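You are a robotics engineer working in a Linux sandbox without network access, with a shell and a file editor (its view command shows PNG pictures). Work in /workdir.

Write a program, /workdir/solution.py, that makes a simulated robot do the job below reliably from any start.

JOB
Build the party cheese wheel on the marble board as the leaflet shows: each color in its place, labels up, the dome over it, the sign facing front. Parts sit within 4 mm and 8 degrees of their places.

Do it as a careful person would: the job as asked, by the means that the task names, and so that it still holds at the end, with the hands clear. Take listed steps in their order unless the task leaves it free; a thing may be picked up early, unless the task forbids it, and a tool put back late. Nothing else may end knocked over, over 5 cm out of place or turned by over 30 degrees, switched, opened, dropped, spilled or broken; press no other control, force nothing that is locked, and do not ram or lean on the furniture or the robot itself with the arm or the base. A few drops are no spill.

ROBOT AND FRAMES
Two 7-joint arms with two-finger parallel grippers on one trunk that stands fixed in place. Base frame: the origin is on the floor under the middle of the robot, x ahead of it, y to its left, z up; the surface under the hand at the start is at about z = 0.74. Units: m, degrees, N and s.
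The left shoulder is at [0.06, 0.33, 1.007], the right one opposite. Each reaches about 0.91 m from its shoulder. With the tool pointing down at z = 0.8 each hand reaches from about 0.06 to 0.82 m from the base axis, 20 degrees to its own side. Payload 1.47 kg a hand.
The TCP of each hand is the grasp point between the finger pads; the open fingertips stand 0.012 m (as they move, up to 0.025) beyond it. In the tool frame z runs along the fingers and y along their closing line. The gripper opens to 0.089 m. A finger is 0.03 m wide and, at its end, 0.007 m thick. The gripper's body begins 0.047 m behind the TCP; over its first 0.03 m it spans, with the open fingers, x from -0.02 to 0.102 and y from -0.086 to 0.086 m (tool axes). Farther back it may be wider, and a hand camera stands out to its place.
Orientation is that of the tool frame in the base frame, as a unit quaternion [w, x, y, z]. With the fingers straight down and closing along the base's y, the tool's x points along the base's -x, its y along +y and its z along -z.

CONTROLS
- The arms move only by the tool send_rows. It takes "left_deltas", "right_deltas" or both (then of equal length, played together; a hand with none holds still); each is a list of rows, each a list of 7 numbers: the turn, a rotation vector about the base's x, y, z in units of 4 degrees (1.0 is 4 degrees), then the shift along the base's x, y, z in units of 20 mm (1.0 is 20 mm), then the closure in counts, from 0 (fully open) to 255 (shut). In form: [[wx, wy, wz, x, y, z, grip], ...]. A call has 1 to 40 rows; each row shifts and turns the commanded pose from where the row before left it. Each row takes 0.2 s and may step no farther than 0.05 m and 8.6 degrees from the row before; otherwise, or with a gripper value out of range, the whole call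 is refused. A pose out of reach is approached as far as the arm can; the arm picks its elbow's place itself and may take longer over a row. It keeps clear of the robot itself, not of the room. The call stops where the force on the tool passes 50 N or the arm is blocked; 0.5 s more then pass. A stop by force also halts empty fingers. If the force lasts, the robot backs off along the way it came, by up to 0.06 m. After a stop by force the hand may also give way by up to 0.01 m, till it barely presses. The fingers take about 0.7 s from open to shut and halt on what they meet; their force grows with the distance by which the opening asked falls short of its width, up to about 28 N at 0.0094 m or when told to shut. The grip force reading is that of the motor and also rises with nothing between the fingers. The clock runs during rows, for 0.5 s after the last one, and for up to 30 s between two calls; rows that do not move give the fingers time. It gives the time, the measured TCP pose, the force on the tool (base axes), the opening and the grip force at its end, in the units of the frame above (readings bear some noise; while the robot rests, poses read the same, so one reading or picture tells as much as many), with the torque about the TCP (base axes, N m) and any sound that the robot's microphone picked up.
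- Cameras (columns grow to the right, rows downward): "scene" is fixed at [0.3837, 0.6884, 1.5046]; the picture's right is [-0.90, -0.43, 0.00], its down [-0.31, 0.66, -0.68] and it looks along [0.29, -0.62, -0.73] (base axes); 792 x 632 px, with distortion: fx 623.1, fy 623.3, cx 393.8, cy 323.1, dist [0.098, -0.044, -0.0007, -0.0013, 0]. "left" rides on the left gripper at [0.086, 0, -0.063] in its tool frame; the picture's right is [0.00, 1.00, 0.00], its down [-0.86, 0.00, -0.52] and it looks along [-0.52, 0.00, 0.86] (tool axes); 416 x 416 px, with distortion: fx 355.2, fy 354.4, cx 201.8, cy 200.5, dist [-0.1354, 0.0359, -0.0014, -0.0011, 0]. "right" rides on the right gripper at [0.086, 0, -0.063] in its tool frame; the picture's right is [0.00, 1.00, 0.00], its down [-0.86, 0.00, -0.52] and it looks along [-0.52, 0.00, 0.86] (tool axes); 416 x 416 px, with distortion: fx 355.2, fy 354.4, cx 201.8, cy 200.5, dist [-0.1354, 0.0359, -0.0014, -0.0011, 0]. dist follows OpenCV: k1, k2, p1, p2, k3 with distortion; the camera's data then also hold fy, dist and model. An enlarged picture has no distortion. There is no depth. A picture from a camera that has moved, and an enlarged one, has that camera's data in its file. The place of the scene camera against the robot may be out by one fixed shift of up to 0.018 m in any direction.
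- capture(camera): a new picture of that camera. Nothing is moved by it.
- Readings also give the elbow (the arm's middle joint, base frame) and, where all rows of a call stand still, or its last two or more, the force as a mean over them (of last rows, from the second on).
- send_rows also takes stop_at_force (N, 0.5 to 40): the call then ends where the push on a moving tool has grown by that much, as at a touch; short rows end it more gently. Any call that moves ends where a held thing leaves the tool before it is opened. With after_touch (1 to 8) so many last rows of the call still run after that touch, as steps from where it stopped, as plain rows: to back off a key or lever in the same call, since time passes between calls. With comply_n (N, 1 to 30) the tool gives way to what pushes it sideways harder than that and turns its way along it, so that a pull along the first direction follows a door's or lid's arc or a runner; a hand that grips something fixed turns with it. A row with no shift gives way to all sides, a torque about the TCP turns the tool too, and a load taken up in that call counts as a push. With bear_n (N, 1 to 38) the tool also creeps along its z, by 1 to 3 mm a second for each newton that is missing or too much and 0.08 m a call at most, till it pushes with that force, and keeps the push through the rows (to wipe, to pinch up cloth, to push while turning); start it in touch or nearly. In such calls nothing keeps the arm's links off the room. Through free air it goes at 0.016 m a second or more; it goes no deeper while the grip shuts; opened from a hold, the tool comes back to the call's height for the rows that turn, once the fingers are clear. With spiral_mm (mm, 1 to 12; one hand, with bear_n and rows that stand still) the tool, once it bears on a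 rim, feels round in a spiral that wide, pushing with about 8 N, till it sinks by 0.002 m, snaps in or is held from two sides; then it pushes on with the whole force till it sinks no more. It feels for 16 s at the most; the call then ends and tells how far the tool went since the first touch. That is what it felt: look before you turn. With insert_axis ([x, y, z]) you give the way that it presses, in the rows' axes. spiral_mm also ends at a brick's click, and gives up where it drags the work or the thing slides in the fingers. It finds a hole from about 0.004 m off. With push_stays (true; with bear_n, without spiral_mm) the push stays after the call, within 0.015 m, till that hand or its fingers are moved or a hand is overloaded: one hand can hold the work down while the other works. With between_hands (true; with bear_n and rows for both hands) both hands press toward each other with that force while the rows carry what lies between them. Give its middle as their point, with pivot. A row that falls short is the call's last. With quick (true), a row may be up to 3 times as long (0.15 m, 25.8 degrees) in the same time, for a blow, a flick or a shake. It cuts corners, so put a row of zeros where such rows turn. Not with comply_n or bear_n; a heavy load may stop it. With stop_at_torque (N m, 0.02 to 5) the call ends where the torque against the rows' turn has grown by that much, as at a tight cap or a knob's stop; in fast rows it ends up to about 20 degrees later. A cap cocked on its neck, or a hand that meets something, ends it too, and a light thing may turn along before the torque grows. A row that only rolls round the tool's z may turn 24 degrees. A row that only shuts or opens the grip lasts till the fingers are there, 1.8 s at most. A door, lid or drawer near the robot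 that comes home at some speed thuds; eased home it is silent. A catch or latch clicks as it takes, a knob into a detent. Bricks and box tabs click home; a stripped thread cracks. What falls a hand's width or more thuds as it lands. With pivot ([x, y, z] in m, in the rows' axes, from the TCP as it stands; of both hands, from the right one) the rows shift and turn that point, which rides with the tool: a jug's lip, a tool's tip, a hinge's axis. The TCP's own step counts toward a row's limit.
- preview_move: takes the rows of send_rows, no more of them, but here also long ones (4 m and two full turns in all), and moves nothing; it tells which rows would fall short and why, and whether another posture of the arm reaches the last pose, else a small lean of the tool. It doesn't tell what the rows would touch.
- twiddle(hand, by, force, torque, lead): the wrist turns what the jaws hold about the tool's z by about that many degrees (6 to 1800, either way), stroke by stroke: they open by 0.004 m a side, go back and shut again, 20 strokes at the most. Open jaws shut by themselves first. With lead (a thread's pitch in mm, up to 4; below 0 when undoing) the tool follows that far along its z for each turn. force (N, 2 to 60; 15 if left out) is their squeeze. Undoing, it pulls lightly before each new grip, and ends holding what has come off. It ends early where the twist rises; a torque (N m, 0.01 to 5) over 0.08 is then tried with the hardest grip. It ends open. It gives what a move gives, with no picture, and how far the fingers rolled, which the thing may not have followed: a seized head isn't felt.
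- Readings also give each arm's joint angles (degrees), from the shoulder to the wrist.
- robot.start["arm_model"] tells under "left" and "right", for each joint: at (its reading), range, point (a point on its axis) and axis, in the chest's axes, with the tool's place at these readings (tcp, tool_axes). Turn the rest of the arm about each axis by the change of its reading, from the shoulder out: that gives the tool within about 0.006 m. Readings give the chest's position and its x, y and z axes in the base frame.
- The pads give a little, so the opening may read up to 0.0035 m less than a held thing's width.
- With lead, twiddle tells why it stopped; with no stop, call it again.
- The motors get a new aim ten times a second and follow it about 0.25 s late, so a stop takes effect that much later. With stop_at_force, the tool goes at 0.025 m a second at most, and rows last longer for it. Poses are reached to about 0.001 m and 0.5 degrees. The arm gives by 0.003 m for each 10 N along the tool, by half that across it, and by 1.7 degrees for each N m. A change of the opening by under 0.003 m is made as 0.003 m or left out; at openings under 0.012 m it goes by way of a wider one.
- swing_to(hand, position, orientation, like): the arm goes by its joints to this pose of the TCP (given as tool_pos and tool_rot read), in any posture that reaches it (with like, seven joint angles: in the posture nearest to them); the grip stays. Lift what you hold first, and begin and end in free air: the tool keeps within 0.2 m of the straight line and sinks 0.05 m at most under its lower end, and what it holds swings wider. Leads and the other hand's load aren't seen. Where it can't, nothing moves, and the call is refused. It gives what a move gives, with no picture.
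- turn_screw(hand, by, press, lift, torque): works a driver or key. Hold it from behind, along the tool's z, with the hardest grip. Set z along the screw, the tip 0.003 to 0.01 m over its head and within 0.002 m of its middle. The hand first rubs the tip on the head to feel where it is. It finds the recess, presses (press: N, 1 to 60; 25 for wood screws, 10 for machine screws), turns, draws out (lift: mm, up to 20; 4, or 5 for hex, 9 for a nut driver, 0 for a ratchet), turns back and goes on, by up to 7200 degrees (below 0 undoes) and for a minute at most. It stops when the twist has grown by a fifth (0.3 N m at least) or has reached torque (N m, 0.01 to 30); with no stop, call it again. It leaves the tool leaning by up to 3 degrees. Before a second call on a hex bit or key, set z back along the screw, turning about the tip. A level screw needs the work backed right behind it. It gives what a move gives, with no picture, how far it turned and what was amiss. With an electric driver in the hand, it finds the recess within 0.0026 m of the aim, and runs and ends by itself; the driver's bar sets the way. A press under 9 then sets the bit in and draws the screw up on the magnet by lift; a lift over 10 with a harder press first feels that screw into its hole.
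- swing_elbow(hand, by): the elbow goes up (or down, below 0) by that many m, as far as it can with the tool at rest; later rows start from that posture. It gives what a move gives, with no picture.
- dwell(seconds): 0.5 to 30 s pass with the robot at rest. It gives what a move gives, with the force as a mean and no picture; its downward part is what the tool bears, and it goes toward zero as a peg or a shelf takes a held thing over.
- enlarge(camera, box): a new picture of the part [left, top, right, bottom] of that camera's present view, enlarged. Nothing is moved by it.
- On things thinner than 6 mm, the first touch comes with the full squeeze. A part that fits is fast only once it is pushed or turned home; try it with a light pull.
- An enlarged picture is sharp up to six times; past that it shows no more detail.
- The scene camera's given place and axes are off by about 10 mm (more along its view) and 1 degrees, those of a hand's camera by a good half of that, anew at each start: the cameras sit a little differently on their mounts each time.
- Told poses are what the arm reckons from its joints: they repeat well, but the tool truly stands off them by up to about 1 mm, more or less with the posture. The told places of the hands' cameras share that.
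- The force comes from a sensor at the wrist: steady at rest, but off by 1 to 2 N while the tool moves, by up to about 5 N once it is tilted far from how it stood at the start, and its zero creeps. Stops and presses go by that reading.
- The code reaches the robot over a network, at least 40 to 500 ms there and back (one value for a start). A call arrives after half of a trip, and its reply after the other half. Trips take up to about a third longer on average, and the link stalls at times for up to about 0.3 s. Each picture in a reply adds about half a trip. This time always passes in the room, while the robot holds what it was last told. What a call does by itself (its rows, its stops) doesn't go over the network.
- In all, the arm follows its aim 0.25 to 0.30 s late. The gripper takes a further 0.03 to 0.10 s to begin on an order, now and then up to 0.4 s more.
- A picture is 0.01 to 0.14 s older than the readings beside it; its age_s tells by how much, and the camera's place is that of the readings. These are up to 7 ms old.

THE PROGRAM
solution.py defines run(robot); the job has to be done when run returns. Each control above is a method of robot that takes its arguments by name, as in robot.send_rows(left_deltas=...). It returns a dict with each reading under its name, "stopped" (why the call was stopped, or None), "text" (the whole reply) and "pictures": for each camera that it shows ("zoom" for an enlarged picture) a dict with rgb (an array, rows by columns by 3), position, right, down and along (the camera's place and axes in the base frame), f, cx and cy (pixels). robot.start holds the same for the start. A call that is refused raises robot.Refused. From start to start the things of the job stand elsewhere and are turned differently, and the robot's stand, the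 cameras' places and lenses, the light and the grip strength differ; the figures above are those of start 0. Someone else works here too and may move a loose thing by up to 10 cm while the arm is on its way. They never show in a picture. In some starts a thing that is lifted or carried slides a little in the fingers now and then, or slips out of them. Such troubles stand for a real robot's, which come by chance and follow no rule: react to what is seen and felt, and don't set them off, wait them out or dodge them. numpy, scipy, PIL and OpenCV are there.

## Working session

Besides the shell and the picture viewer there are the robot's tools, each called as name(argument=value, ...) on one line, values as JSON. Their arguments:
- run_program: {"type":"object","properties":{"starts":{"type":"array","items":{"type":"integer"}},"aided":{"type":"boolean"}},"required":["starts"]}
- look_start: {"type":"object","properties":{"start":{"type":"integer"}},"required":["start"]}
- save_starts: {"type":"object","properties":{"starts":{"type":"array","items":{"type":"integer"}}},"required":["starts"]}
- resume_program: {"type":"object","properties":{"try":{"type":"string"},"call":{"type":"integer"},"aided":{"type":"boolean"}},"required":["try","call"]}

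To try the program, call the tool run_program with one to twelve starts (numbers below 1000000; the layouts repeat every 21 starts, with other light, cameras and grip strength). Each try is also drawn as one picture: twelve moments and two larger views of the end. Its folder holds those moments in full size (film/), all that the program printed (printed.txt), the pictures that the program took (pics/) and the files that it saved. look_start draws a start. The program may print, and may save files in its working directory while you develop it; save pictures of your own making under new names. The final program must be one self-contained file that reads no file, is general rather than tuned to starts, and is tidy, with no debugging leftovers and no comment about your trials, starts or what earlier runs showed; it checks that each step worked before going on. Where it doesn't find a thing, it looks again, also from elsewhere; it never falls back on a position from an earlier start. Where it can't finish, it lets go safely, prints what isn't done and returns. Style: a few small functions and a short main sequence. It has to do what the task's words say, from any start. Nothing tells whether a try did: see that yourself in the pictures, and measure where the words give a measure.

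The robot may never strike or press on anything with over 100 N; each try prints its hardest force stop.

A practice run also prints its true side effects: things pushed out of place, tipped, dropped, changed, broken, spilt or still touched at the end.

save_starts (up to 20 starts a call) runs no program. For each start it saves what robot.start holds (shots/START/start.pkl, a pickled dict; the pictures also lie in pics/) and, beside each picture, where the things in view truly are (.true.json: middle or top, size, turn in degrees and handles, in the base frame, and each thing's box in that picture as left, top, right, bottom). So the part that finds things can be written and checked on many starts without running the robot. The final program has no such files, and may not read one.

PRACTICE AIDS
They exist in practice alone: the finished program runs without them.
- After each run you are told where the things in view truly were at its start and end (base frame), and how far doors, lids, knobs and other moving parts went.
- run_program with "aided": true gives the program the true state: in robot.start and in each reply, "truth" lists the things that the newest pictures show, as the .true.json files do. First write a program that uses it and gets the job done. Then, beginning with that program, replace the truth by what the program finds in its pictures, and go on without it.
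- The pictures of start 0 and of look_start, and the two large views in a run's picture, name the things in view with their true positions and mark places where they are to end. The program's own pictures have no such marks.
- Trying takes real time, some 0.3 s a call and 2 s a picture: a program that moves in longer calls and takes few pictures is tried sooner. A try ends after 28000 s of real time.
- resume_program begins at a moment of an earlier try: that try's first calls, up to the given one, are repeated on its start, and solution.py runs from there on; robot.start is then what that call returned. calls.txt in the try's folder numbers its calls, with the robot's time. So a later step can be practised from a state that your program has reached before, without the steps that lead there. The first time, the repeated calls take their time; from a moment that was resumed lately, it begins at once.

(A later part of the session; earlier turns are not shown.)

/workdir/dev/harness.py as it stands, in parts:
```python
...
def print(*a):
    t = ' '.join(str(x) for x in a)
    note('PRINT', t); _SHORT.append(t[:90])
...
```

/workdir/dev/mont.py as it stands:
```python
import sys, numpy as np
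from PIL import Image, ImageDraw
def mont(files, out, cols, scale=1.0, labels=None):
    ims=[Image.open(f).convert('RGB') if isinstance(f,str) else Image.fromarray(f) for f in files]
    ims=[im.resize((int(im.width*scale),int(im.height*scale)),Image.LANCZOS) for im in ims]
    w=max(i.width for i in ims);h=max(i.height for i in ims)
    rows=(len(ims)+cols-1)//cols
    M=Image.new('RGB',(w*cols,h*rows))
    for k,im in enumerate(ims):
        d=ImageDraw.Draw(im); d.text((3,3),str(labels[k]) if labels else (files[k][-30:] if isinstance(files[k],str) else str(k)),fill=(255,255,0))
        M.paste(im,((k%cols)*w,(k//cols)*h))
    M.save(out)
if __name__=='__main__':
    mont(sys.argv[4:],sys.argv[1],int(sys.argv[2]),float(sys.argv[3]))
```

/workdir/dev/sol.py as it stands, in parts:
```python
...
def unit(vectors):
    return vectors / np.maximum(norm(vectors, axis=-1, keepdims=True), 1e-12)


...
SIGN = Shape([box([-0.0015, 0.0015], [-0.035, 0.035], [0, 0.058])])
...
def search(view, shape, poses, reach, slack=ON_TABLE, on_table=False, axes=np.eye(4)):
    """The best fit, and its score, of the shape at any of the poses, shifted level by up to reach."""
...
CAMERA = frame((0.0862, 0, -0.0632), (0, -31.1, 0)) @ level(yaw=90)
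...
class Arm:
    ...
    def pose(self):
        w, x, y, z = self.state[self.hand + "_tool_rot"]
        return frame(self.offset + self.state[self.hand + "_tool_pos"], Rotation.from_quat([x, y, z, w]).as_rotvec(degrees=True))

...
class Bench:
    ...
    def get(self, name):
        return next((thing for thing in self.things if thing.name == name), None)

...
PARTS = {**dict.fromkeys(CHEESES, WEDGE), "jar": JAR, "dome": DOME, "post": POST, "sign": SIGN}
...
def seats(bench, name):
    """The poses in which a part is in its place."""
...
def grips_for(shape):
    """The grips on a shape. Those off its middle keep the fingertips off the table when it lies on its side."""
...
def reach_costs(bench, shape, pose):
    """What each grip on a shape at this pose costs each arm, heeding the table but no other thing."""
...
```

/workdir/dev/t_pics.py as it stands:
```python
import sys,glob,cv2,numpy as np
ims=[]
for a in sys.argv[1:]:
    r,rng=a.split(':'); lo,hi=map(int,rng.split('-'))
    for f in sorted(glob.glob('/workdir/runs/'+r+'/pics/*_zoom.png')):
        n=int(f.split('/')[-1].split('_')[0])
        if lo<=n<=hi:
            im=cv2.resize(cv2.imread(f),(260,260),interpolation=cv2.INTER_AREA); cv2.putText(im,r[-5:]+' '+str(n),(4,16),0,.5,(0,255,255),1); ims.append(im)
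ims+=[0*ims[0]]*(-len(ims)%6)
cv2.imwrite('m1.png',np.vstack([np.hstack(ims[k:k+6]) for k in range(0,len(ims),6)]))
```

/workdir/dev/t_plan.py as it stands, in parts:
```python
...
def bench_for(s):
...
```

View /workdir/dev/m2.png

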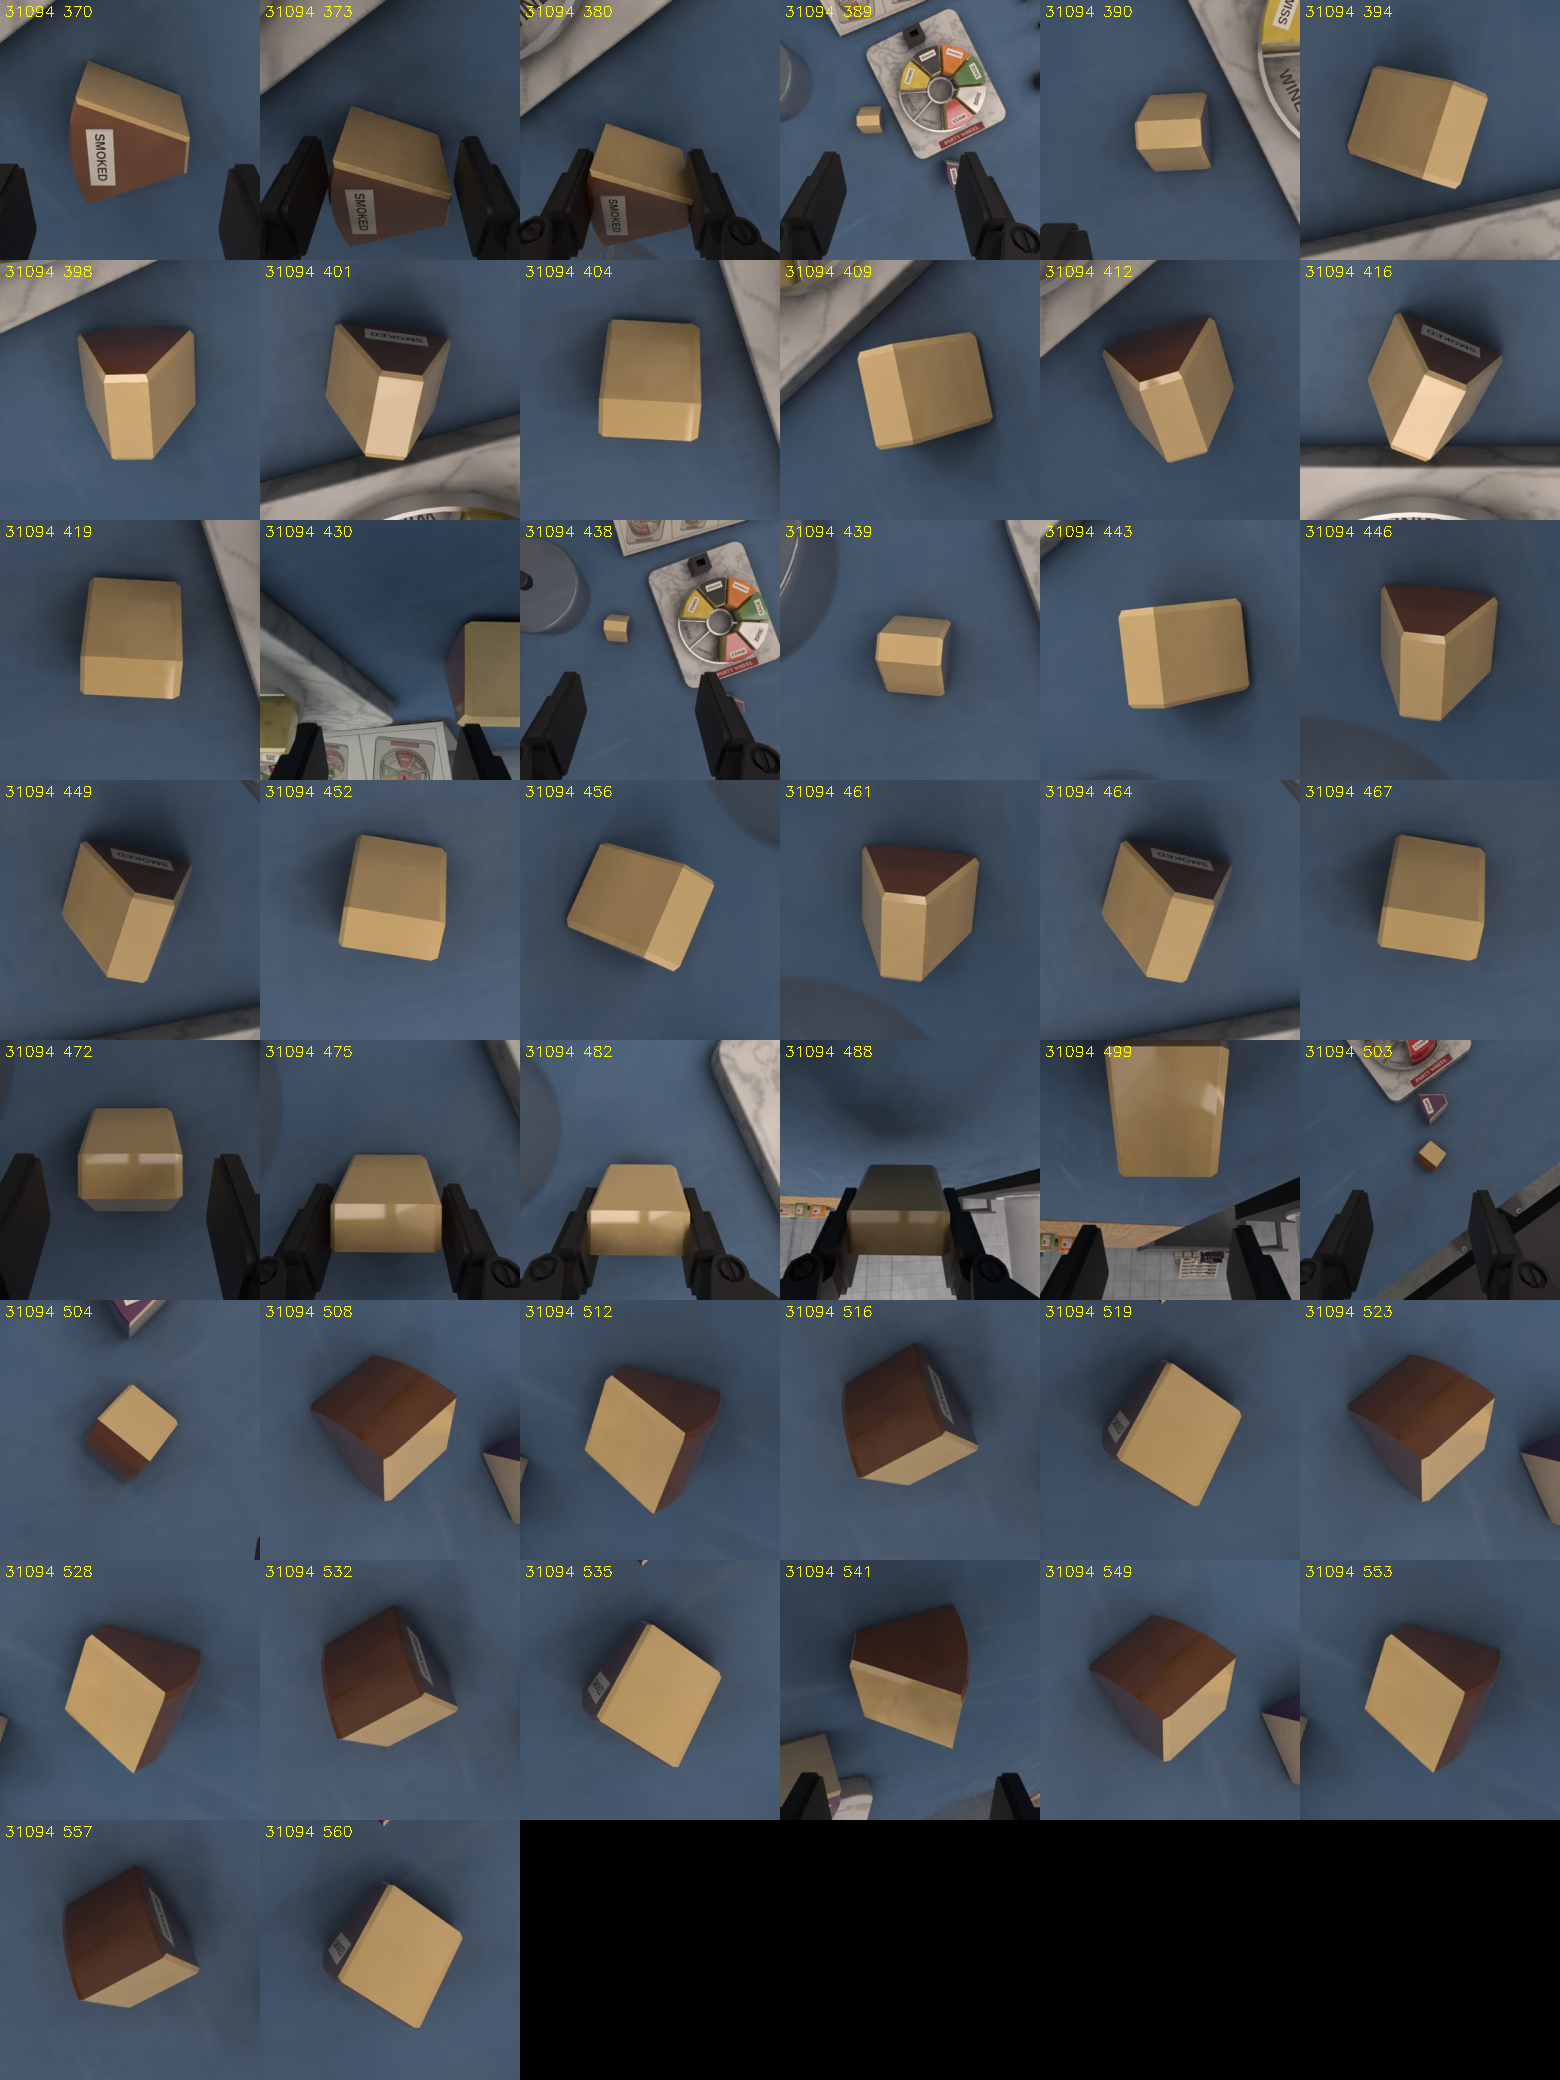

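View /workdir/dev/m1.png

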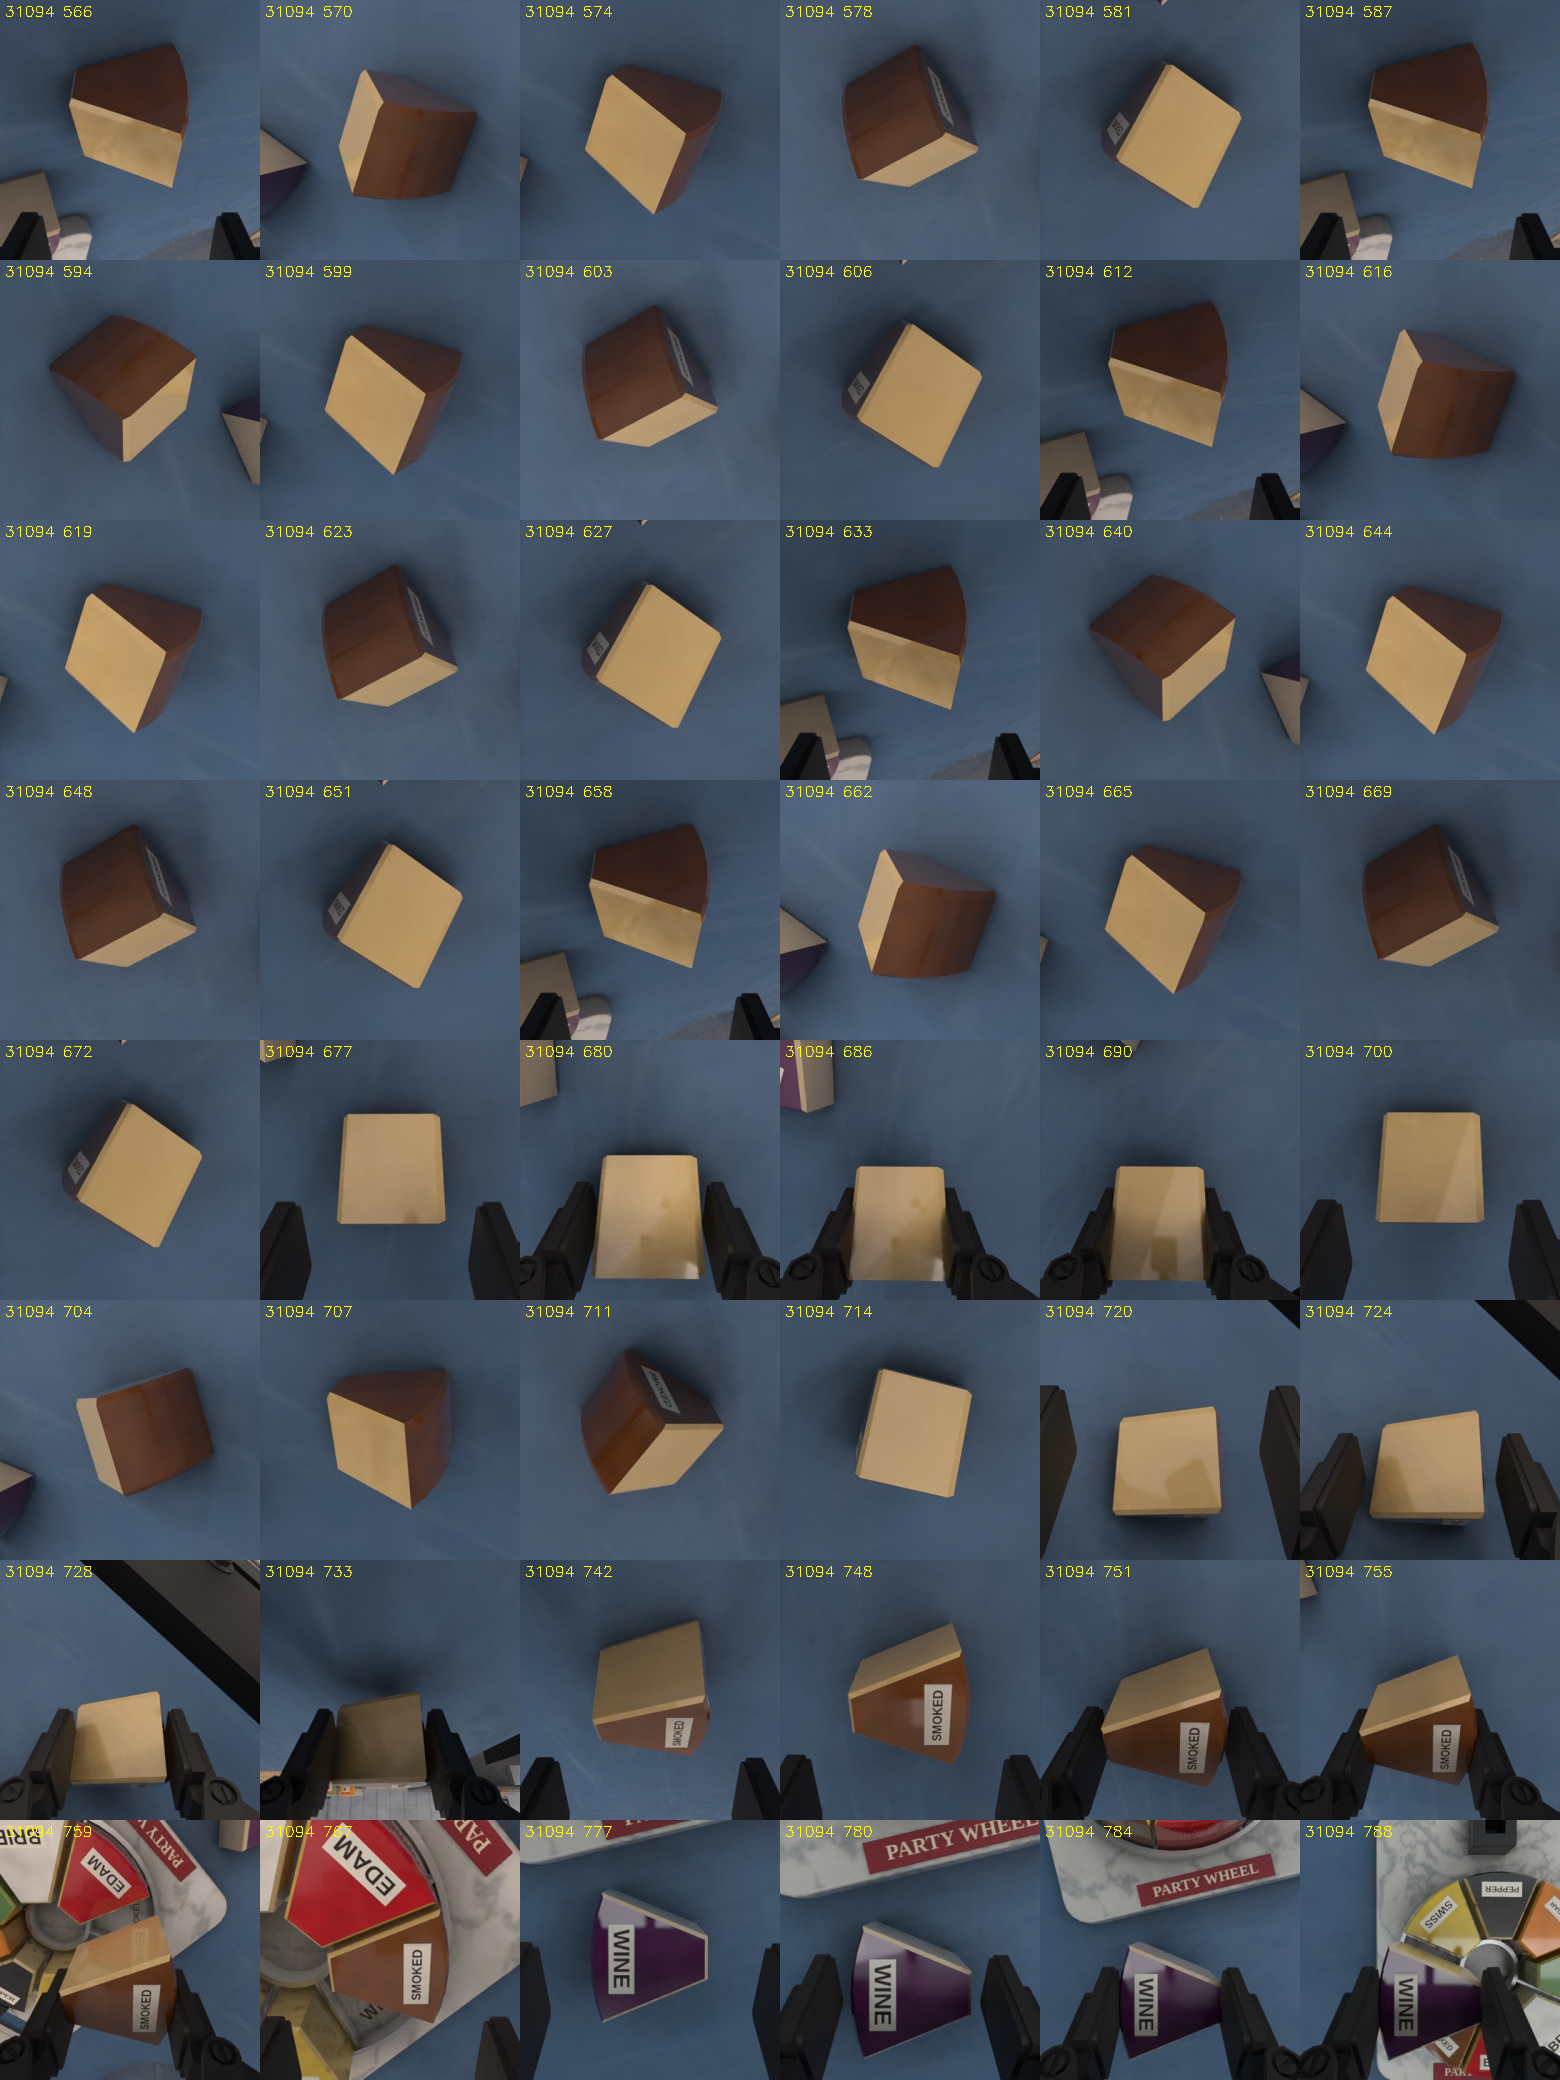

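```bash
cd /workdir/dev && cat t_sign10.py | head -60; cat base.py | head -60; cat ed.py; cat notes.py; tail -n 40 harness.py; tail -n 30 ../runs/035_start31102/calls.txt | cut -c1-220
```

```text
import os; os.environ['OMP_NUM_THREADS']='1'; os.environ['OPENBLAS_NUM_THREADS']='1'
from logs import *
import sol,types,multiprocessing as mp
sol.QUIET=True
C=pickle.load(open('sign_cases.pkl','rb'))
def job(a):
    k,seed=a; e=C[k]; rng=np.random.default_rng(k*10+seed+777); pads=e['tool']@level(z=0.015)
    true=e['ref'] if e['true'] else e['tool']@inv(e['grip'])
    c=np.array(e['true']['centre']) if e['true'] else apply(true,SIGN.middle)
    exp=pads@frame((rng.normal()*.0007,0,rng.normal()*.001),(0,rng.uniform(-6,6),0))@inv(pads)@true
    th=Thing('sign',SIGN,exp); arm=types.SimpleNamespace(load=th,pose=e['tool'],grip=inv(exp)@e['tool'],source=exp,holds=True,picture=lambda *a:view_of(e))
    bench=types.SimpleNamespace(screened=lambda v,b:v)
    try: measure_load(bench,arm)
    except Trouble: return [99,99,99]
    p=th.pose; d=apply(p,SIGN.middle)-c
    return [abs(d@p[:3,0])*1000,abs(d@p[:3,2])*1000,abs(np.degrees(np.arccos(min(1,p[2,2])))-(e['true']['tilt'] if e['true'] else np.degrees(np.arccos(true[2,2]))))]
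if __name__=='__main__':
    jobs=[(k,s) for k in range(len(C)) for s in range(2 if C[k]['true'] else 8) if C[k]['id'] not in ('016_start1:111','023_start16:181','023_start16:203','024_start23:179')]
    with mp.Pool(2) as P: r=np.array(P.map(job,jobs))
    print('across %.2f >1.5: %d | along %.2f >2.5: %d >4: %d | tilt %.2f >3: %d'%(r[:,0].mean(),(r[:,0]>1.5).sum(),r[:,1].mean(),(r[:,1]>2.5).sum(),(r[:,1]>4).sum(),r[:,2].mean(),(r[:,2]>3).sum()),len(r))
    print('failed start:',np.array([x for j,x in zip(jobs,r) if not C[j[0]]['true']]).max(0).round(1))
    for j,x in zip(jobs,r):
        if x[0]>1.5 or x[1]>2.5: print(C[j[0]]['id'],x.round(1))
import numpy as np, cv2, pickle, time
from scipy.spatial.transform import Rotation as Rot
def q2R(q): return Rot.from_quat([q[1],q[2],q[3],q[0]]).as_matrix()
def R2q(R):
    x,y,z,w=Rot.from_matrix(R).as_quat(); return [float(w),float(x),float(y),float(z)]
def rv(v): return Rot.from_rotvec(v).as_matrix()
def Rz(d): return rv([0,0,np.radians(d)])
def Ry(d): return rv([0,np.radians(d),0])
def Rx(d): return rv([np.radians(d),0,0])
DOWN=np.diag([-1.,1,-1])
CAM=np.array([[0,1,0],[-0.8552,0,-0.5183],[-0.5183,0,0.8552]]).T
CAMP=np.array([0.086,0,-0.063])
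class B:
    def __init__(s,robot):
        s.r=robot; s.st=robot.start; s.grip={'left':0,'right':0}; s.log=[]
    def pose(s,h): return np.array(s.st[h+'_tool_pos']),q2R(s.st[h+'_tool_rot'])
    def rows(s,h,p,R,step=0.04,turn=7.,w=None):
        p0,R0=s.pose(h)
        if w is None: w=Rot.from_matrix(R@R0.T).as_rotvec()
        d=np.array(p)-p0
        n=int(max(1,np.ceil(np.linalg.norm(d)/step),np.ceil(np.degrees(np.linalg.norm(w))/turn)))
        return [list(np.degrees(w)/4/n)+list(d/0.02/n)+[s.grip[h]]]*n
    def send(s,h,rows,**k):
        for i in range(0,len(rows),40):
            s.st=s.r.send_rows(**{h+'_deltas':[[float(x) for x in r] for r in rows[i:i+40]]},**k)
            if s.st['stopped']: print('STOP',s.st['stopped']); break
        return s.st
    def move(s,h,p,R,step=0.04,turn=7.,fix=True,w=None,**k):
        s.send(h,s.rows(h,p,R,step,turn,w),**k)
        p1,R1=s.pose(h)
        e=(p1-p)*1000; a=np.degrees(Rot.from_matrix(R1@R.T).as_rotvec())
        print(h,'at',np.round(p,3),'err',e.round(1),a.round(2),s.st[h+'_joint angles'],s.st['time_s'])
    def shot(s,h,box=None,tag=''):
        r=s.r.enlarge(camera=h,box=[int(b) for b in box]) if box is not None else s.r.capture(camera=h)
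        p=r['pictures']['zoom' if box is not None else h]
        s.log.append(dict(hand=h,tag=tag,pic=p,box=box,pose=s.pose(h) if h!='scene' else None,truth=r.get('truth'),q=s.st.get(h+'_joint angles')))
        return p
    def save(s,n='log.pkl'): pickle.dump(s.log,open(n,'wb'))
def camlook(target,dist,yaw,lean):
    """tool pose whose camera looks at target; tool yaw about z, lean outward about tool y"""
    R=Rz(yaw)@DOWN@Ry(lean)
    c=np.array(target)-dist*(R@CAM[:,2])
    return c-R@CAMP,R
def sub(p,a,b,n=1):
    p='/workdir/src/'+p if not p.startswith('/') else p
    s=open(p).read(); assert a in s,(p,a); open(p,'w').write(s.replace(a,b) if n==0 else s.replace(a,b,n))
def block(p,start,end,new):
    p='/workdir/src/'+p
    s=open(p).read(); i=s.index(start); j=s.index(end,i+1) if end else len(s); open(p,'w').write(s[:i]+new+s[j:])


# ================================================================ DEV NOTES
_NOTES = []
_NAMES = {WEDGE: 'WEDGE', JAR: 'JAR', DOME: 'DOME', POST: 'POST', SIGN: 'SIGN', BLOCK: 'BLOCK', BOARD: 'BOARD'}
def _fmt(a):
    if isinstance(a, Thing): return a.name
    if isinstance(a, Shape): return _NAMES.get(a, '?')
    if isinstance(a, np.ndarray) and a.shape == (4, 4):
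        if a[2, 2] < -0.3 and a[2, 3] > 0: return f"<{a[0,3]*1000:.1f} {a[1,3]*1000:.1f} {a[2,3]*1000:.1f} yaw {heading(a):.1f} lean {np.degrees(np.arcsin(np.clip(a[2,0],-1,1))):.0f}/{np.degrees(np.arcsin(np.clip(a[2,1],-1,1))):.0f}>"
        return f"<{a[0,3]*1000:.1f} {a[1,3]*1000:.1f} {a[2,3]*1000:.1f} yaw {heading(a):.1f} tilt {np.degrees(np.arccos(np.clip(a[2,2],-1,1))):.1f}>"
    if isinstance(a, np.ndarray): return str(a.round(4).tolist())
    if isinstance(a, float): return f"{a:.4g}"
    return str(a)
def note(*args):
    g = globals()
    line = (f"[c{g['_R'].calls} p{len(g['_LOG'])-1}] " if '_R' in g else '') + ' '.join(_fmt(a) for a in args)
    _NOTES.append(line)
    if '_R' not in g and not g.get('QUIET'): print(line)
class _Robot:
    def __init__(self, robot):
        self._r = robot; self.start = robot.start; self.Refused = robot.Refused; self.calls = 0; self.last_truth = robot.start.get('truth'); self.states = []; self.seen = {t['name']: t for t in robot.start.get('truth') or []}
    def __getattr__(self, name):
        f = getattr(self._r, name)
        def call(**k):
            self.calls += 1
            try:
                r = f(**k)
            except self.Refused as e:
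                note('REFUSED', name, str(e)[:300]); raise
            if r.get('truth') is not None:
                self.last_truth = r['truth']
                for t in r['truth']:
                    o = self.seen.get(t['name'])
                    held = any(a.load and (a.load.name in t['name'] or a.load.name == 'wedge') for a in _B.arms) and not (t['name'] == 'sign post' and any(a.load and a.load.name == 'sign' for a in _B.arms))
                    if o and not held and (norm(np.subtract(o['centre'], t['centre'])) > 0.0018 or abs(wrap(o['yaw'] - t['yaw'])) > 2.5):
                        note('   truth', t['name'][:8], o['centre'], o['yaw'], '->', t['centre'], t['yaw'], 'tilt', t['tilt'])
                    if not o or norm(np.subtract(o['centre'], t['centre'])) > 0.0018 or abs(wrap(o['yaw'] - t['yaw'])) > 2.5: self.seen[t['name']] = t
            if name != 'enlarge': self.states.append((self.calls, name, k, {a: b for a, b in r.items() if a not in ('pictures', 'text', 'truth')}))
            if r.get('stopped') and 'as much as was asked' not in r['stopped']: note('STOPPED', name, r['stopped'][:300])
            for l in r.get('text', '').split('\n'):
                if 'sound' in l or 'heard' in l: note('SOUND', l[:200])
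            return r
        return call
_run = run
def run(robot):
    global _R
    _R = _Robot(robot)
    t = _time.process_time()
    try:
        _run(_R)
    except Exception:
        note(_tb.format_exc()); _SHORT.append('CRASH ' + _tb.format_exc()[-300:])
    finally:
        _pickle.dump(_LOG, open('log.pkl', 'wb'))
        _pickle.dump(_R.states, open('states.pkl', 'wb'))
        note('calls', _R.calls, 'pictures', len(_LOG), 'cpu', round(_time.process_time() - t))
        open('notes.txt', 'w').write('\n'.join(_NOTES) + '\n')
        _bi.print(' | '.join(_SHORT[-8:]))
677 981.4 s send_rows
678 983.5 s send_rows
679 983.6 s enlarge
680 985.4 s swing_to
681 987.8 s swing_to
682 989.4 s swing_to
683 990.5 s swing_to
684 992.3 s send_rows
685 994.9 s swing_to
686 997.4 s swing_to
687 998.4 s send_rows
688 998.6 s enlarge
689 1002.7 s swing_to
690 1004.2 s swing_to
691 1005.2 s send_rows
692 1005.4 s enlarge
693 1008.3 s swing_to
694 1009.4 s send_rows
695 1009.6 s enlarge
696 1011.6 s swing_to
697 1012.7 s send_rows
698 1012.9 s enlarge
699 1013.2 s enlarge
700 1013.5 s enlarge
701 1015.6 s swing_to
702 1017.2 s swing_to
703 1018.3 s swing_to
704 1019.4 s send_rows
705 1021.0 s swing_to
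706 1022.1 s send_rows
```

```bash
cd /workdir/dev && cat logs.py; cat t_plan.py | head -70; grep -n "note(" ../src/*.py | cut -c1-200; grep -h "plan sign" ../runs/0[23]*/notes.txt | head -5
```

```text
import pickle, glob, numpy as np, cv2
from sol import *
from mont import mont
def load(run):
    p=run if run.startswith('/') else glob.glob('/workdir/runs/'+run)[0]
    L=pickle.load(open(p+'/log.pkl','rb'))
    for e in L: e['pic']['rgb']=cv2.imdecode(e['pic']['rgb'],1)
    return L
def view_of(e,mount=None):
    return View(e['pic'],e['tool']@CAMERA,e['mount'] if mount is None else mount,[(Gripper.at(e['opening']).shape,e['tool'])])
def draw(e,view,items,scale=1):
    im=cv2.resize(e['pic']['rgb'],None,fx=scale,fy=scale,interpolation=cv2.INTER_CUBIC).copy()
    for shape,pose,col in items:
        _,px,_,_,_=view.outline(shape,pose)
        for p in px: cv2.circle(im,(int((p[0]+.5)*scale*8),int((p[1]+.5)*scale*8)),6,col,-1,cv2.LINE_AA,3)
    return im
def true_pose(t):
    n=t['name']; c=t['centre']
    if 'cheese piece' in n: return WEDGE,level(c[0],c[1],c[2]-0.022,t['yaw']-90)
    if 'jar' in n: return JAR,level(c[0],c[1],c[2]-0.032,t['yaw']-90)
    if 'dome' in n: return DOME,level(c[0],c[1],c[2]-0.0545,t['yaw'])
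    if 'post' in n: return POST,level(c[0],c[1],c[2]-0.058,t['yaw']+90)
    if 'sign' in n: return SIGN,level(c[0],c[1],c[2]-0.029,t['yaw']+90)
    if 'board' in n: return BOARD,level(c[0]-0.018,c[1],TABLE,t['yaw']+90)
from logs import *
import sol,json,sys,time
sol.QUIET=True
class R: start=pickle.load(open('/workdir/shots/0/start.pkl','rb'))
def truth(s):
    T={}
    for f in glob.glob(f'/workdir/shots/{s%21}/pics/*true*'):
        for t in json.load(open(f))['things']: T[t['name']]=t
    return T
def bench_for(s):
    b=Bench(R)
    for n,t in truth(s).items():
        r=true_pose(t)
        if r:
            name=n.split()[0] if r[0] is WEDGE else {JAR:'jar',DOME:'dome',POST:'post',SIGN:'sign',BOARD:'board'}[r[0]]
            p=r[1]
            if name!='sign': p[2,3]=TABLE
            b.things.append(Thing(name,r[0],p))
    if b.get('sign'): b.things.append(Thing('block',BLOCK,b.get('sign').pose@inv(SIGN_IN_BLOCK)))
    b.things.append(Thing('leaflet',LEAFLET,b.get('board').pose@level(.198,-.065,0,1)))
    return b
if __name__=='__main__':
  for s in eval(sys.argv[1]):
    b=bench_for(s); out=[]; t0=time.time()
    for n in PARTS:
        th=b.get(n)
        if not th: out.append(n+':missing'); continue
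        for k in range(4):
            t=time.time()
            try: arm,grip,w,goal=plan(b,th,seats(b,n))
            except Trouble: out.append(n+':FAIL'); th.pose=seats(b,n)[0]; break
            l=sol._NOTES[-1].split(); tool=goal@grip
            e=early_release(b,th,tool,w)
            th.pose=goal
            ok=in_place(b,n)
            if float(l[4])>6.5 or not ok or e or time.time()-t>3 or n in('post','sign','dome'): out.append(f"{n}:{arm.hand[0]}{float(l[4]):.1f}/w{w*1000:.0f}/l{np.degrees(np.arcsin(tool[2,0])):.0f}"+(f"/e{e*1000:.0f}" if e else '')+('' if ok else '>')+(f'({time.time()-t:.0f}s)' if time.time()-t>3 else ''))
            if ok: break
    print(s,*out,flush=True)
../src/5_survey.py:99:            note("leaflet", score, pose)
../src/5_survey.py:113:            note("sighting", score, pose)
../src/5_survey.py:128:    note("mount", arm.hand, len(sightings), result.x[:9], result.fun.std(), result.x[9:].std())
../src/5_survey.py:187:        note("label", sight, float(ink))
../src/5_survey.py:198:        note("ink", sight, ink)
../src/5_survey.py:209:    note("lid", lid.mean(0), foot.mean(0))
../src/5_survey.py:244:    note("jar label", len(views), np.mean(votes != 0), jar.pose)
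../src/5_survey.py:259:    note("inspect", thing, len(views), score, tilted_score, pose, tilted)
../src/5_survey.py:315:        note("in holder", name, score, pose)
../src/5_survey.py:331:                note("identified", point, thickness, score, shape, pose)
../src/5_survey.py:371:    note("rummage", shape, len(views), score, pose)
../src/5_survey.py:414:    note("locate", thing, score, pose)
../src/6_plan.py:131:                note("plan", thing, bench.arms[arm].hand, len(chain), total, len(checked), widths[index], thing.pose @ grips[index], poses[chain[0][1]])
../src/7_handling.py:33:    note("gripped", thing, arm.opening, width)
../src/7_handling.py:73:    note("in hand", thing, scores[0], scores.max(), scores[best], (inv(tool) @ choices[best] - inv(arm.grip))[:3, 3] * 1000, turn_between(inv(arm.grip), inv(tool) @ choices[bes
../src/7_handling.py:83:    note("base", base, score, pose)
../src/7_handling.py:118:    note("lowered", arm.load, height() * 1000, early, np.array(arm.state[arm.hand + "_contact_force"]))
[c368 p93] plan sign right 1 4.734 8 0.07 <831.3 -329.2 792.6 yaw 155.8 lean 30/-0> <836.8 -331.4 784.7 yaw -24.2 tilt 0.4>
[c351 p76] plan sign right 1 4.001 6 0.07 <707.7 -424.9 794.1 yaw -176.9 lean 14/-0> <710.2 -424.8 785.0 yaw 3.1 tilt 0.8>
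[c377 p87] plan sign right 1 4.23 2 0.07 <774.6 -391.3 800.3 yaw -176.0 lean 29/-0> <779.3 -390.9 785.2 yaw 4.0 tilt 1.4>
[c340 p77] plan sign right 1 4.004 6 0.07 <694.6 -334.8 794.2 yaw 179.4 lean 13/-0> <696.4 -334.8 785.1 yaw -0.6 tilt 1.7>
[c382 p89] plan sign right 1 4.001 6 0.07 <727.5 -333.9 794.2 yaw -180.0 lean 14/0> <729.9 -334.0 785.1 yaw 0.0 tilt 0.9>
```

```bash
cd /workdir/dev && cat ../src/[0-9]*.py notes.py > sol.py && grep -h "plan sign" ../runs/0[23]*/notes.txt | sed -E 's/.*lean (-?[0-9]+)\/.*/\1/' | awk '{print int(($1+7.5+150)/15)*15-150}' | sort -n | uniq -c; (timeout 500 python3 t_plan.py 'range(0,21,2)' > /tmp/p0.txt & timeout 500 python3 t_plan.py 'range(1,21,2)' > /tmp/p1.txt; wait); sort -n /tmp/p0.txt /tmp/p1.txt | sed -E 's/^([0-9]+) .*(sign:.*)/\1 \2/'; echo $((31102%21)) $((31094%21))
```

```text
     11 -30
      2 -15
      6 0
     17 15
     28 30
      6 45
      2 60
0 sign:r5.3/w70/l30
1 sign:r5.4/w70/l45
2 sign:r4.4/w70/l30
3 sign:r4.6/w70/l30
4 sign:r5.3/w70/l30
5 sign:r4.2/w70/l15
6 sign:r4.2/w70/l15
7 sign:r4.3/w70/l30
8 sign:r4.8/w70/l30
9 sign:r5.2/w70/l30
10 sign:r4.6/w70/l30
11 sign:r4.2/w70/l15
12 sign:r4.0/w70/l15
13 sign:r4.3/w70/l30
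15 sign:r4.4/w70/l30
17 sign:r4.7/w70/l30
19 sign:r4.2/w70/l15
1 14Traceback (most recent call last):
  File "/workdir/dev/t_plan.py", line 24, in <module>
    b=bench_for(s); out=[]; t0=time.time()
  File "/workdir/dev/t_plan.py", line 20, in bench_for
    b.things.append(Thing('leaflet',LEAFLET,b.get('board').pose@level(.198,-.065,0,1)))
                                            ^^^^^^^^^^^^^^^^^^^
AttributeError: 'NoneType' object has no attribute 'pose'
```

```bash
cd /workdir/dev && python3 t_pics.py 035_start31102:505-640
```

```text
(no output)
```

View /workdir/dev/m1.png

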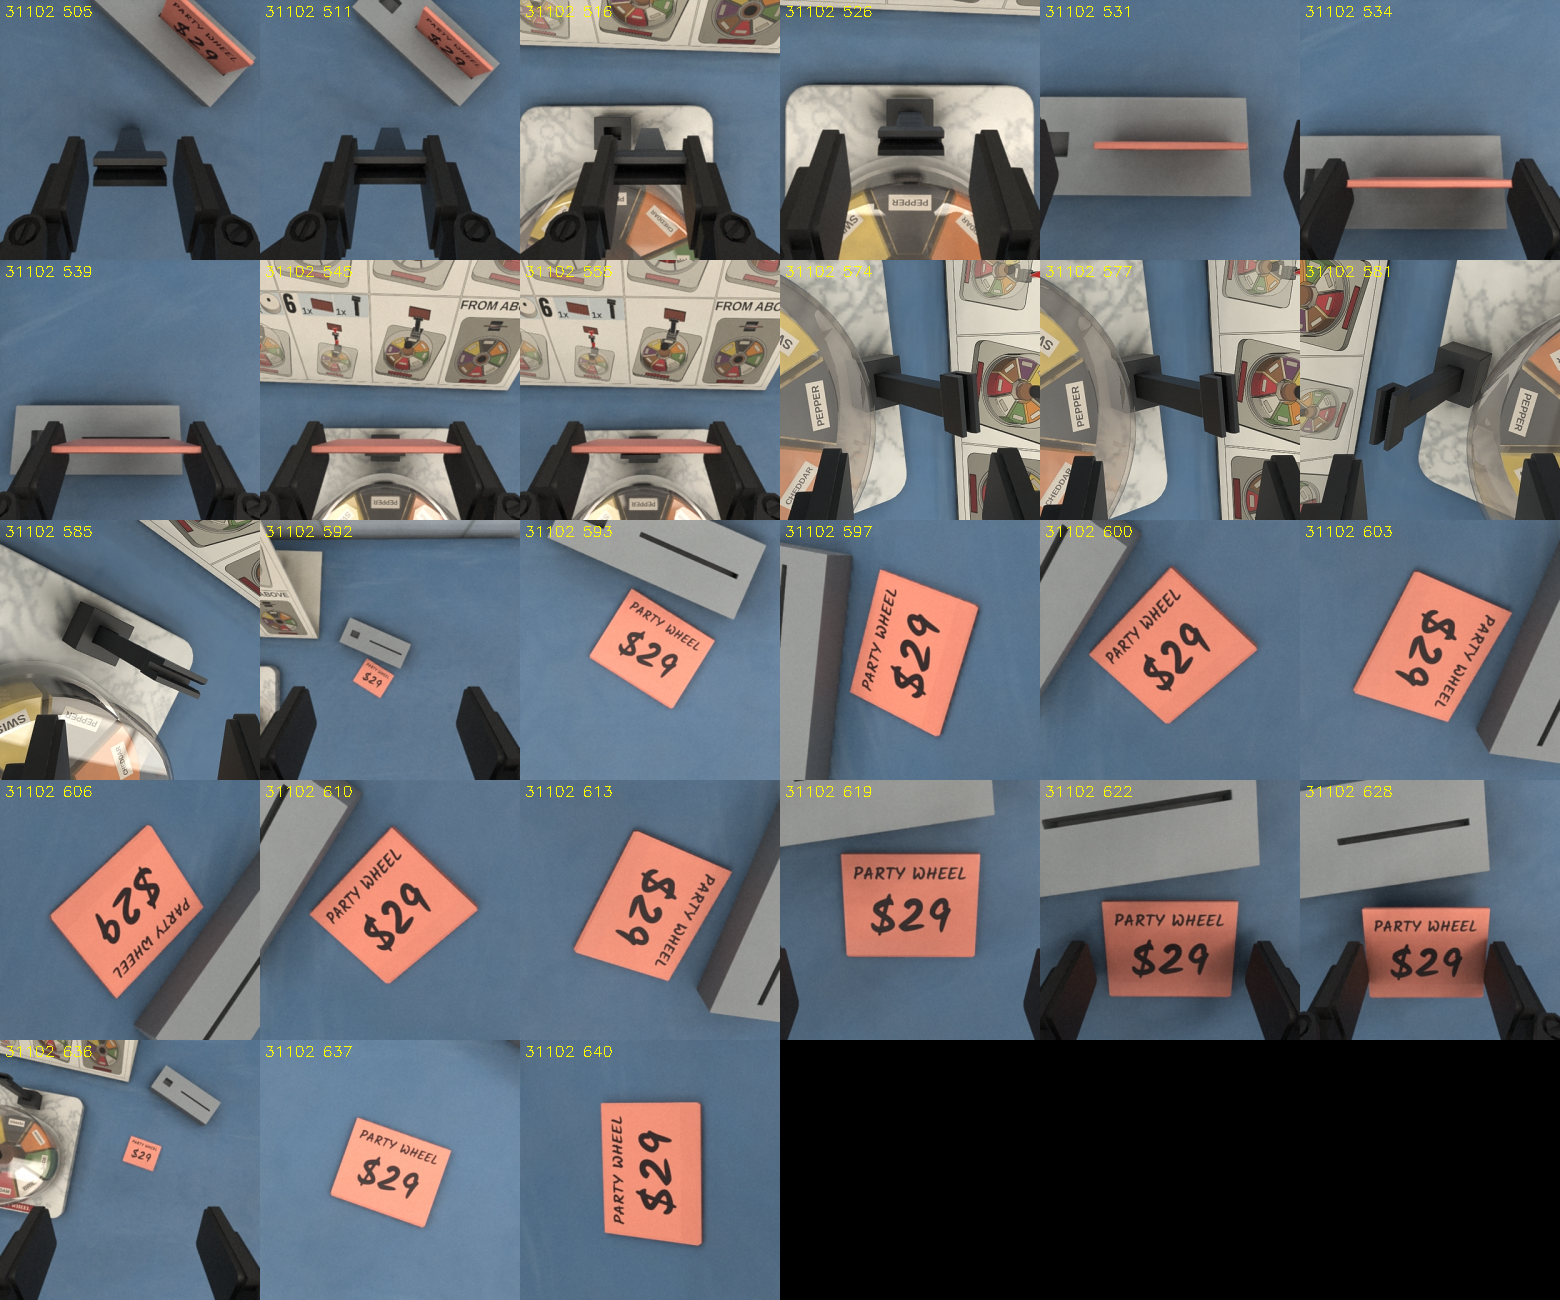

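```bash
cd /workdir/dev && cat > t_lean.py <<'E'
import glob,re
for f in sorted(glob.glob('/workdir/runs/0[123]*/notes.txt')):
    L=open(f).read().split('\n'); cur=None
    for l in L+['plan sign end']:
        if 'plan sign' in l:
            if cur: print(f.split('/')[3],*cur)
            m=re.search(r'lean (-?\d+)/',l); cur=None
            if m and ' 1 ' in l and '0.07' in l and re.search(r'tilt (\d+)',l) and float(re.search(r'tilt ([\d.]+)',l).group(1))<10: cur=['lean',int(m.group(1))]
        elif cur is not None:
            if 'lowered sign' in l: cur.append('L%.1f'%float(l.split('lowered sign')[1].split()[0]))
            if 'base post' in l: cur.append('b%.2f'%float(l.split('base post')[1].split()[0]))
E
python3 t_lean.py | sort -k3 -n | awk '$3>22 || $3<-5' | tail -70
cat > t_tmp.py <<'E'
from t_plan import *
g,w,c=grips_for(SIGN)
sight=unit((g@CAMERA)[:,:3,3]-SIGN.middle)[:,0]
for s in (0,1,4,9):
    b=bench_for(s); th=b.get('sign'); goal=None
    for n in PARTS:
        if n!='sign': b.get(n) and setattr(b.get(n),'pose',seats(b,n)[0])
    goal=seats(b,'sign')[0]
    tot=reach_costs(b,SIGN,th.pose)+reach_costs(b,SIGN,goal)
    seen=set()
    for k in np.argsort(tot)[:60]:
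        i=k%len(g); lean=round(np.degrees(np.arcsin((goal@g[i])[2,0])))
        if (lean,w[i]) in seen or tot[k]==np.inf: continue
        seen.add((lean,w[i])); print(s,th.pose[:2,3].round(2),'arm',k//len(g),'lean',lean,'w',w[i],'cost %.2f'%tot[k],'sight %.2f'%sight[i],'z %.3f'%g[i][2,3])
E
python3 t_tmp.py
```

```text
023_start3 lean -30 b0.56 L-0.2
023_start8 lean -30
023_start8 lean -30
023_start8 lean -30
023_start8 lean -30 b0.68 L0.2
024_start22 lean -30 b0.59 L0.4
024_start27 lean -30 b0.56 L0.4
021_start3 lean 27 L-3.4
017_start17 lean 28 b0.55 L0.4
024_start25 lean 28 b0.68 L0.8
015_start2 lean 29
016_start8 lean 29 b0.63 L0.6
017_start10 lean 29 b0.54 L0.2
017_start13 lean 29 b0.62 L0.8
017_start14 lean 29 b0.66 L-0.2
017_start15 lean 29 b0.54 L-0.2
017_start16 lean 29 b0.60 L0.4
017_start18 lean 29 b0.55 L0.6
017_start20 lean 29 b0.49 L-0.2
018_start0 lean 29
018_start2 lean 29
018_start4 lean 29 b0.54 L-0.0
019_start0 lean 29
019_start3 lean 29
019_start7 lean 29
020_start14 lean 29
021_start0 lean 29
021_start3 lean 29
022_start10 lean 29
022_start18 lean 29
022_start7 lean 29
023_start13 lean 29
023_start16 lean 29
023_start3 lean 29
024_start23 lean 29
024_start30 lean 29 b0.62 L0.8
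024_start31 lean 29 b0.53 L-0.2
024_start35 lean 29
024_start36 lean 29
028_start20041 lean 29 b0.60 L0.8
029_start20041 lean 29 b0.55 L0.9
014_start0 lean 30
015_start2 lean 30
015_start2 lean 30
015_start2 lean 30
015_start2 lean 30
015_start2 lean 30
015_start2 lean 30
015_start2 lean 30 b0.58 L1.0
015_start3 lean 30 b0.57 L-0.2
017_start9 lean 30 b0.47 L0.2
018_start4 lean 30
019_start4 lean 30
020_start1 lean 30
021_start3 lean 30 L-4.3
021_start4 lean 30
021_start9 lean 30
023_start8 lean 30
021_start3 lean 32 b0.08
018_start0 lean 33 b0.56 L0.4
018_start2 lean 33 b0.56 L0.4
016_start1 lean 44 b0.55 L-0.3
024_start22 lean 44
019_start7 lean 45 b0.88 L0.2
021_start9 lean 45 b0.94 L0.8
023_start16 lean 45 b0.92 L0.5
024_start36 lean 45 b0.89 L-0.3
024_start36 lean 45 b0.92
022_start7 lean 60 b0.81 L1.1
024_start23 lean 60 b0.82 L0.7
0 [ 0.78 -0.34] arm 1 lean 30 w 0.07 cost 1.10 sight 0.41 z 0.014
0 [ 0.78 -0.34] arm 1 lean 45 w 0.07 cost 2.11 sight 0.06 z 0.055
1 [ 0.84 -0.33] arm 1 lean 30 w 0.07 cost 1.31 sight 0.41 z 0.014
1 [ 0.84 -0.33] arm 1 lean 45 w 0.07 cost 1.37 sight 0.06 z 0.048
4 [ 0.78 -0.29] arm 1 lean 30 w 0.07 cost 1.09 sight 0.41 z 0.014
4 [ 0.78 -0.29] arm 1 lean 45 w 0.07 cost 2.01 sight 0.06 z 0.055
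9 [ 0.72 -0.32] arm 1 lean 30 w 0.07 cost 0.87 sight 0.41 z 0.014
9 [ 0.72 -0.32] arm 1 lean 45 w 0.003 cost 5.83 sight -0.00 z 0.017
9 [ 0.72 -0.32] arm 1 lean 60 w 0.003 cost 8.93 sight 0.00 z 0.049
9 [ 0.72 -0.32] arm 1 lean -45 w 0.003 cost 9.24 sight -0.00 z 0.024
```

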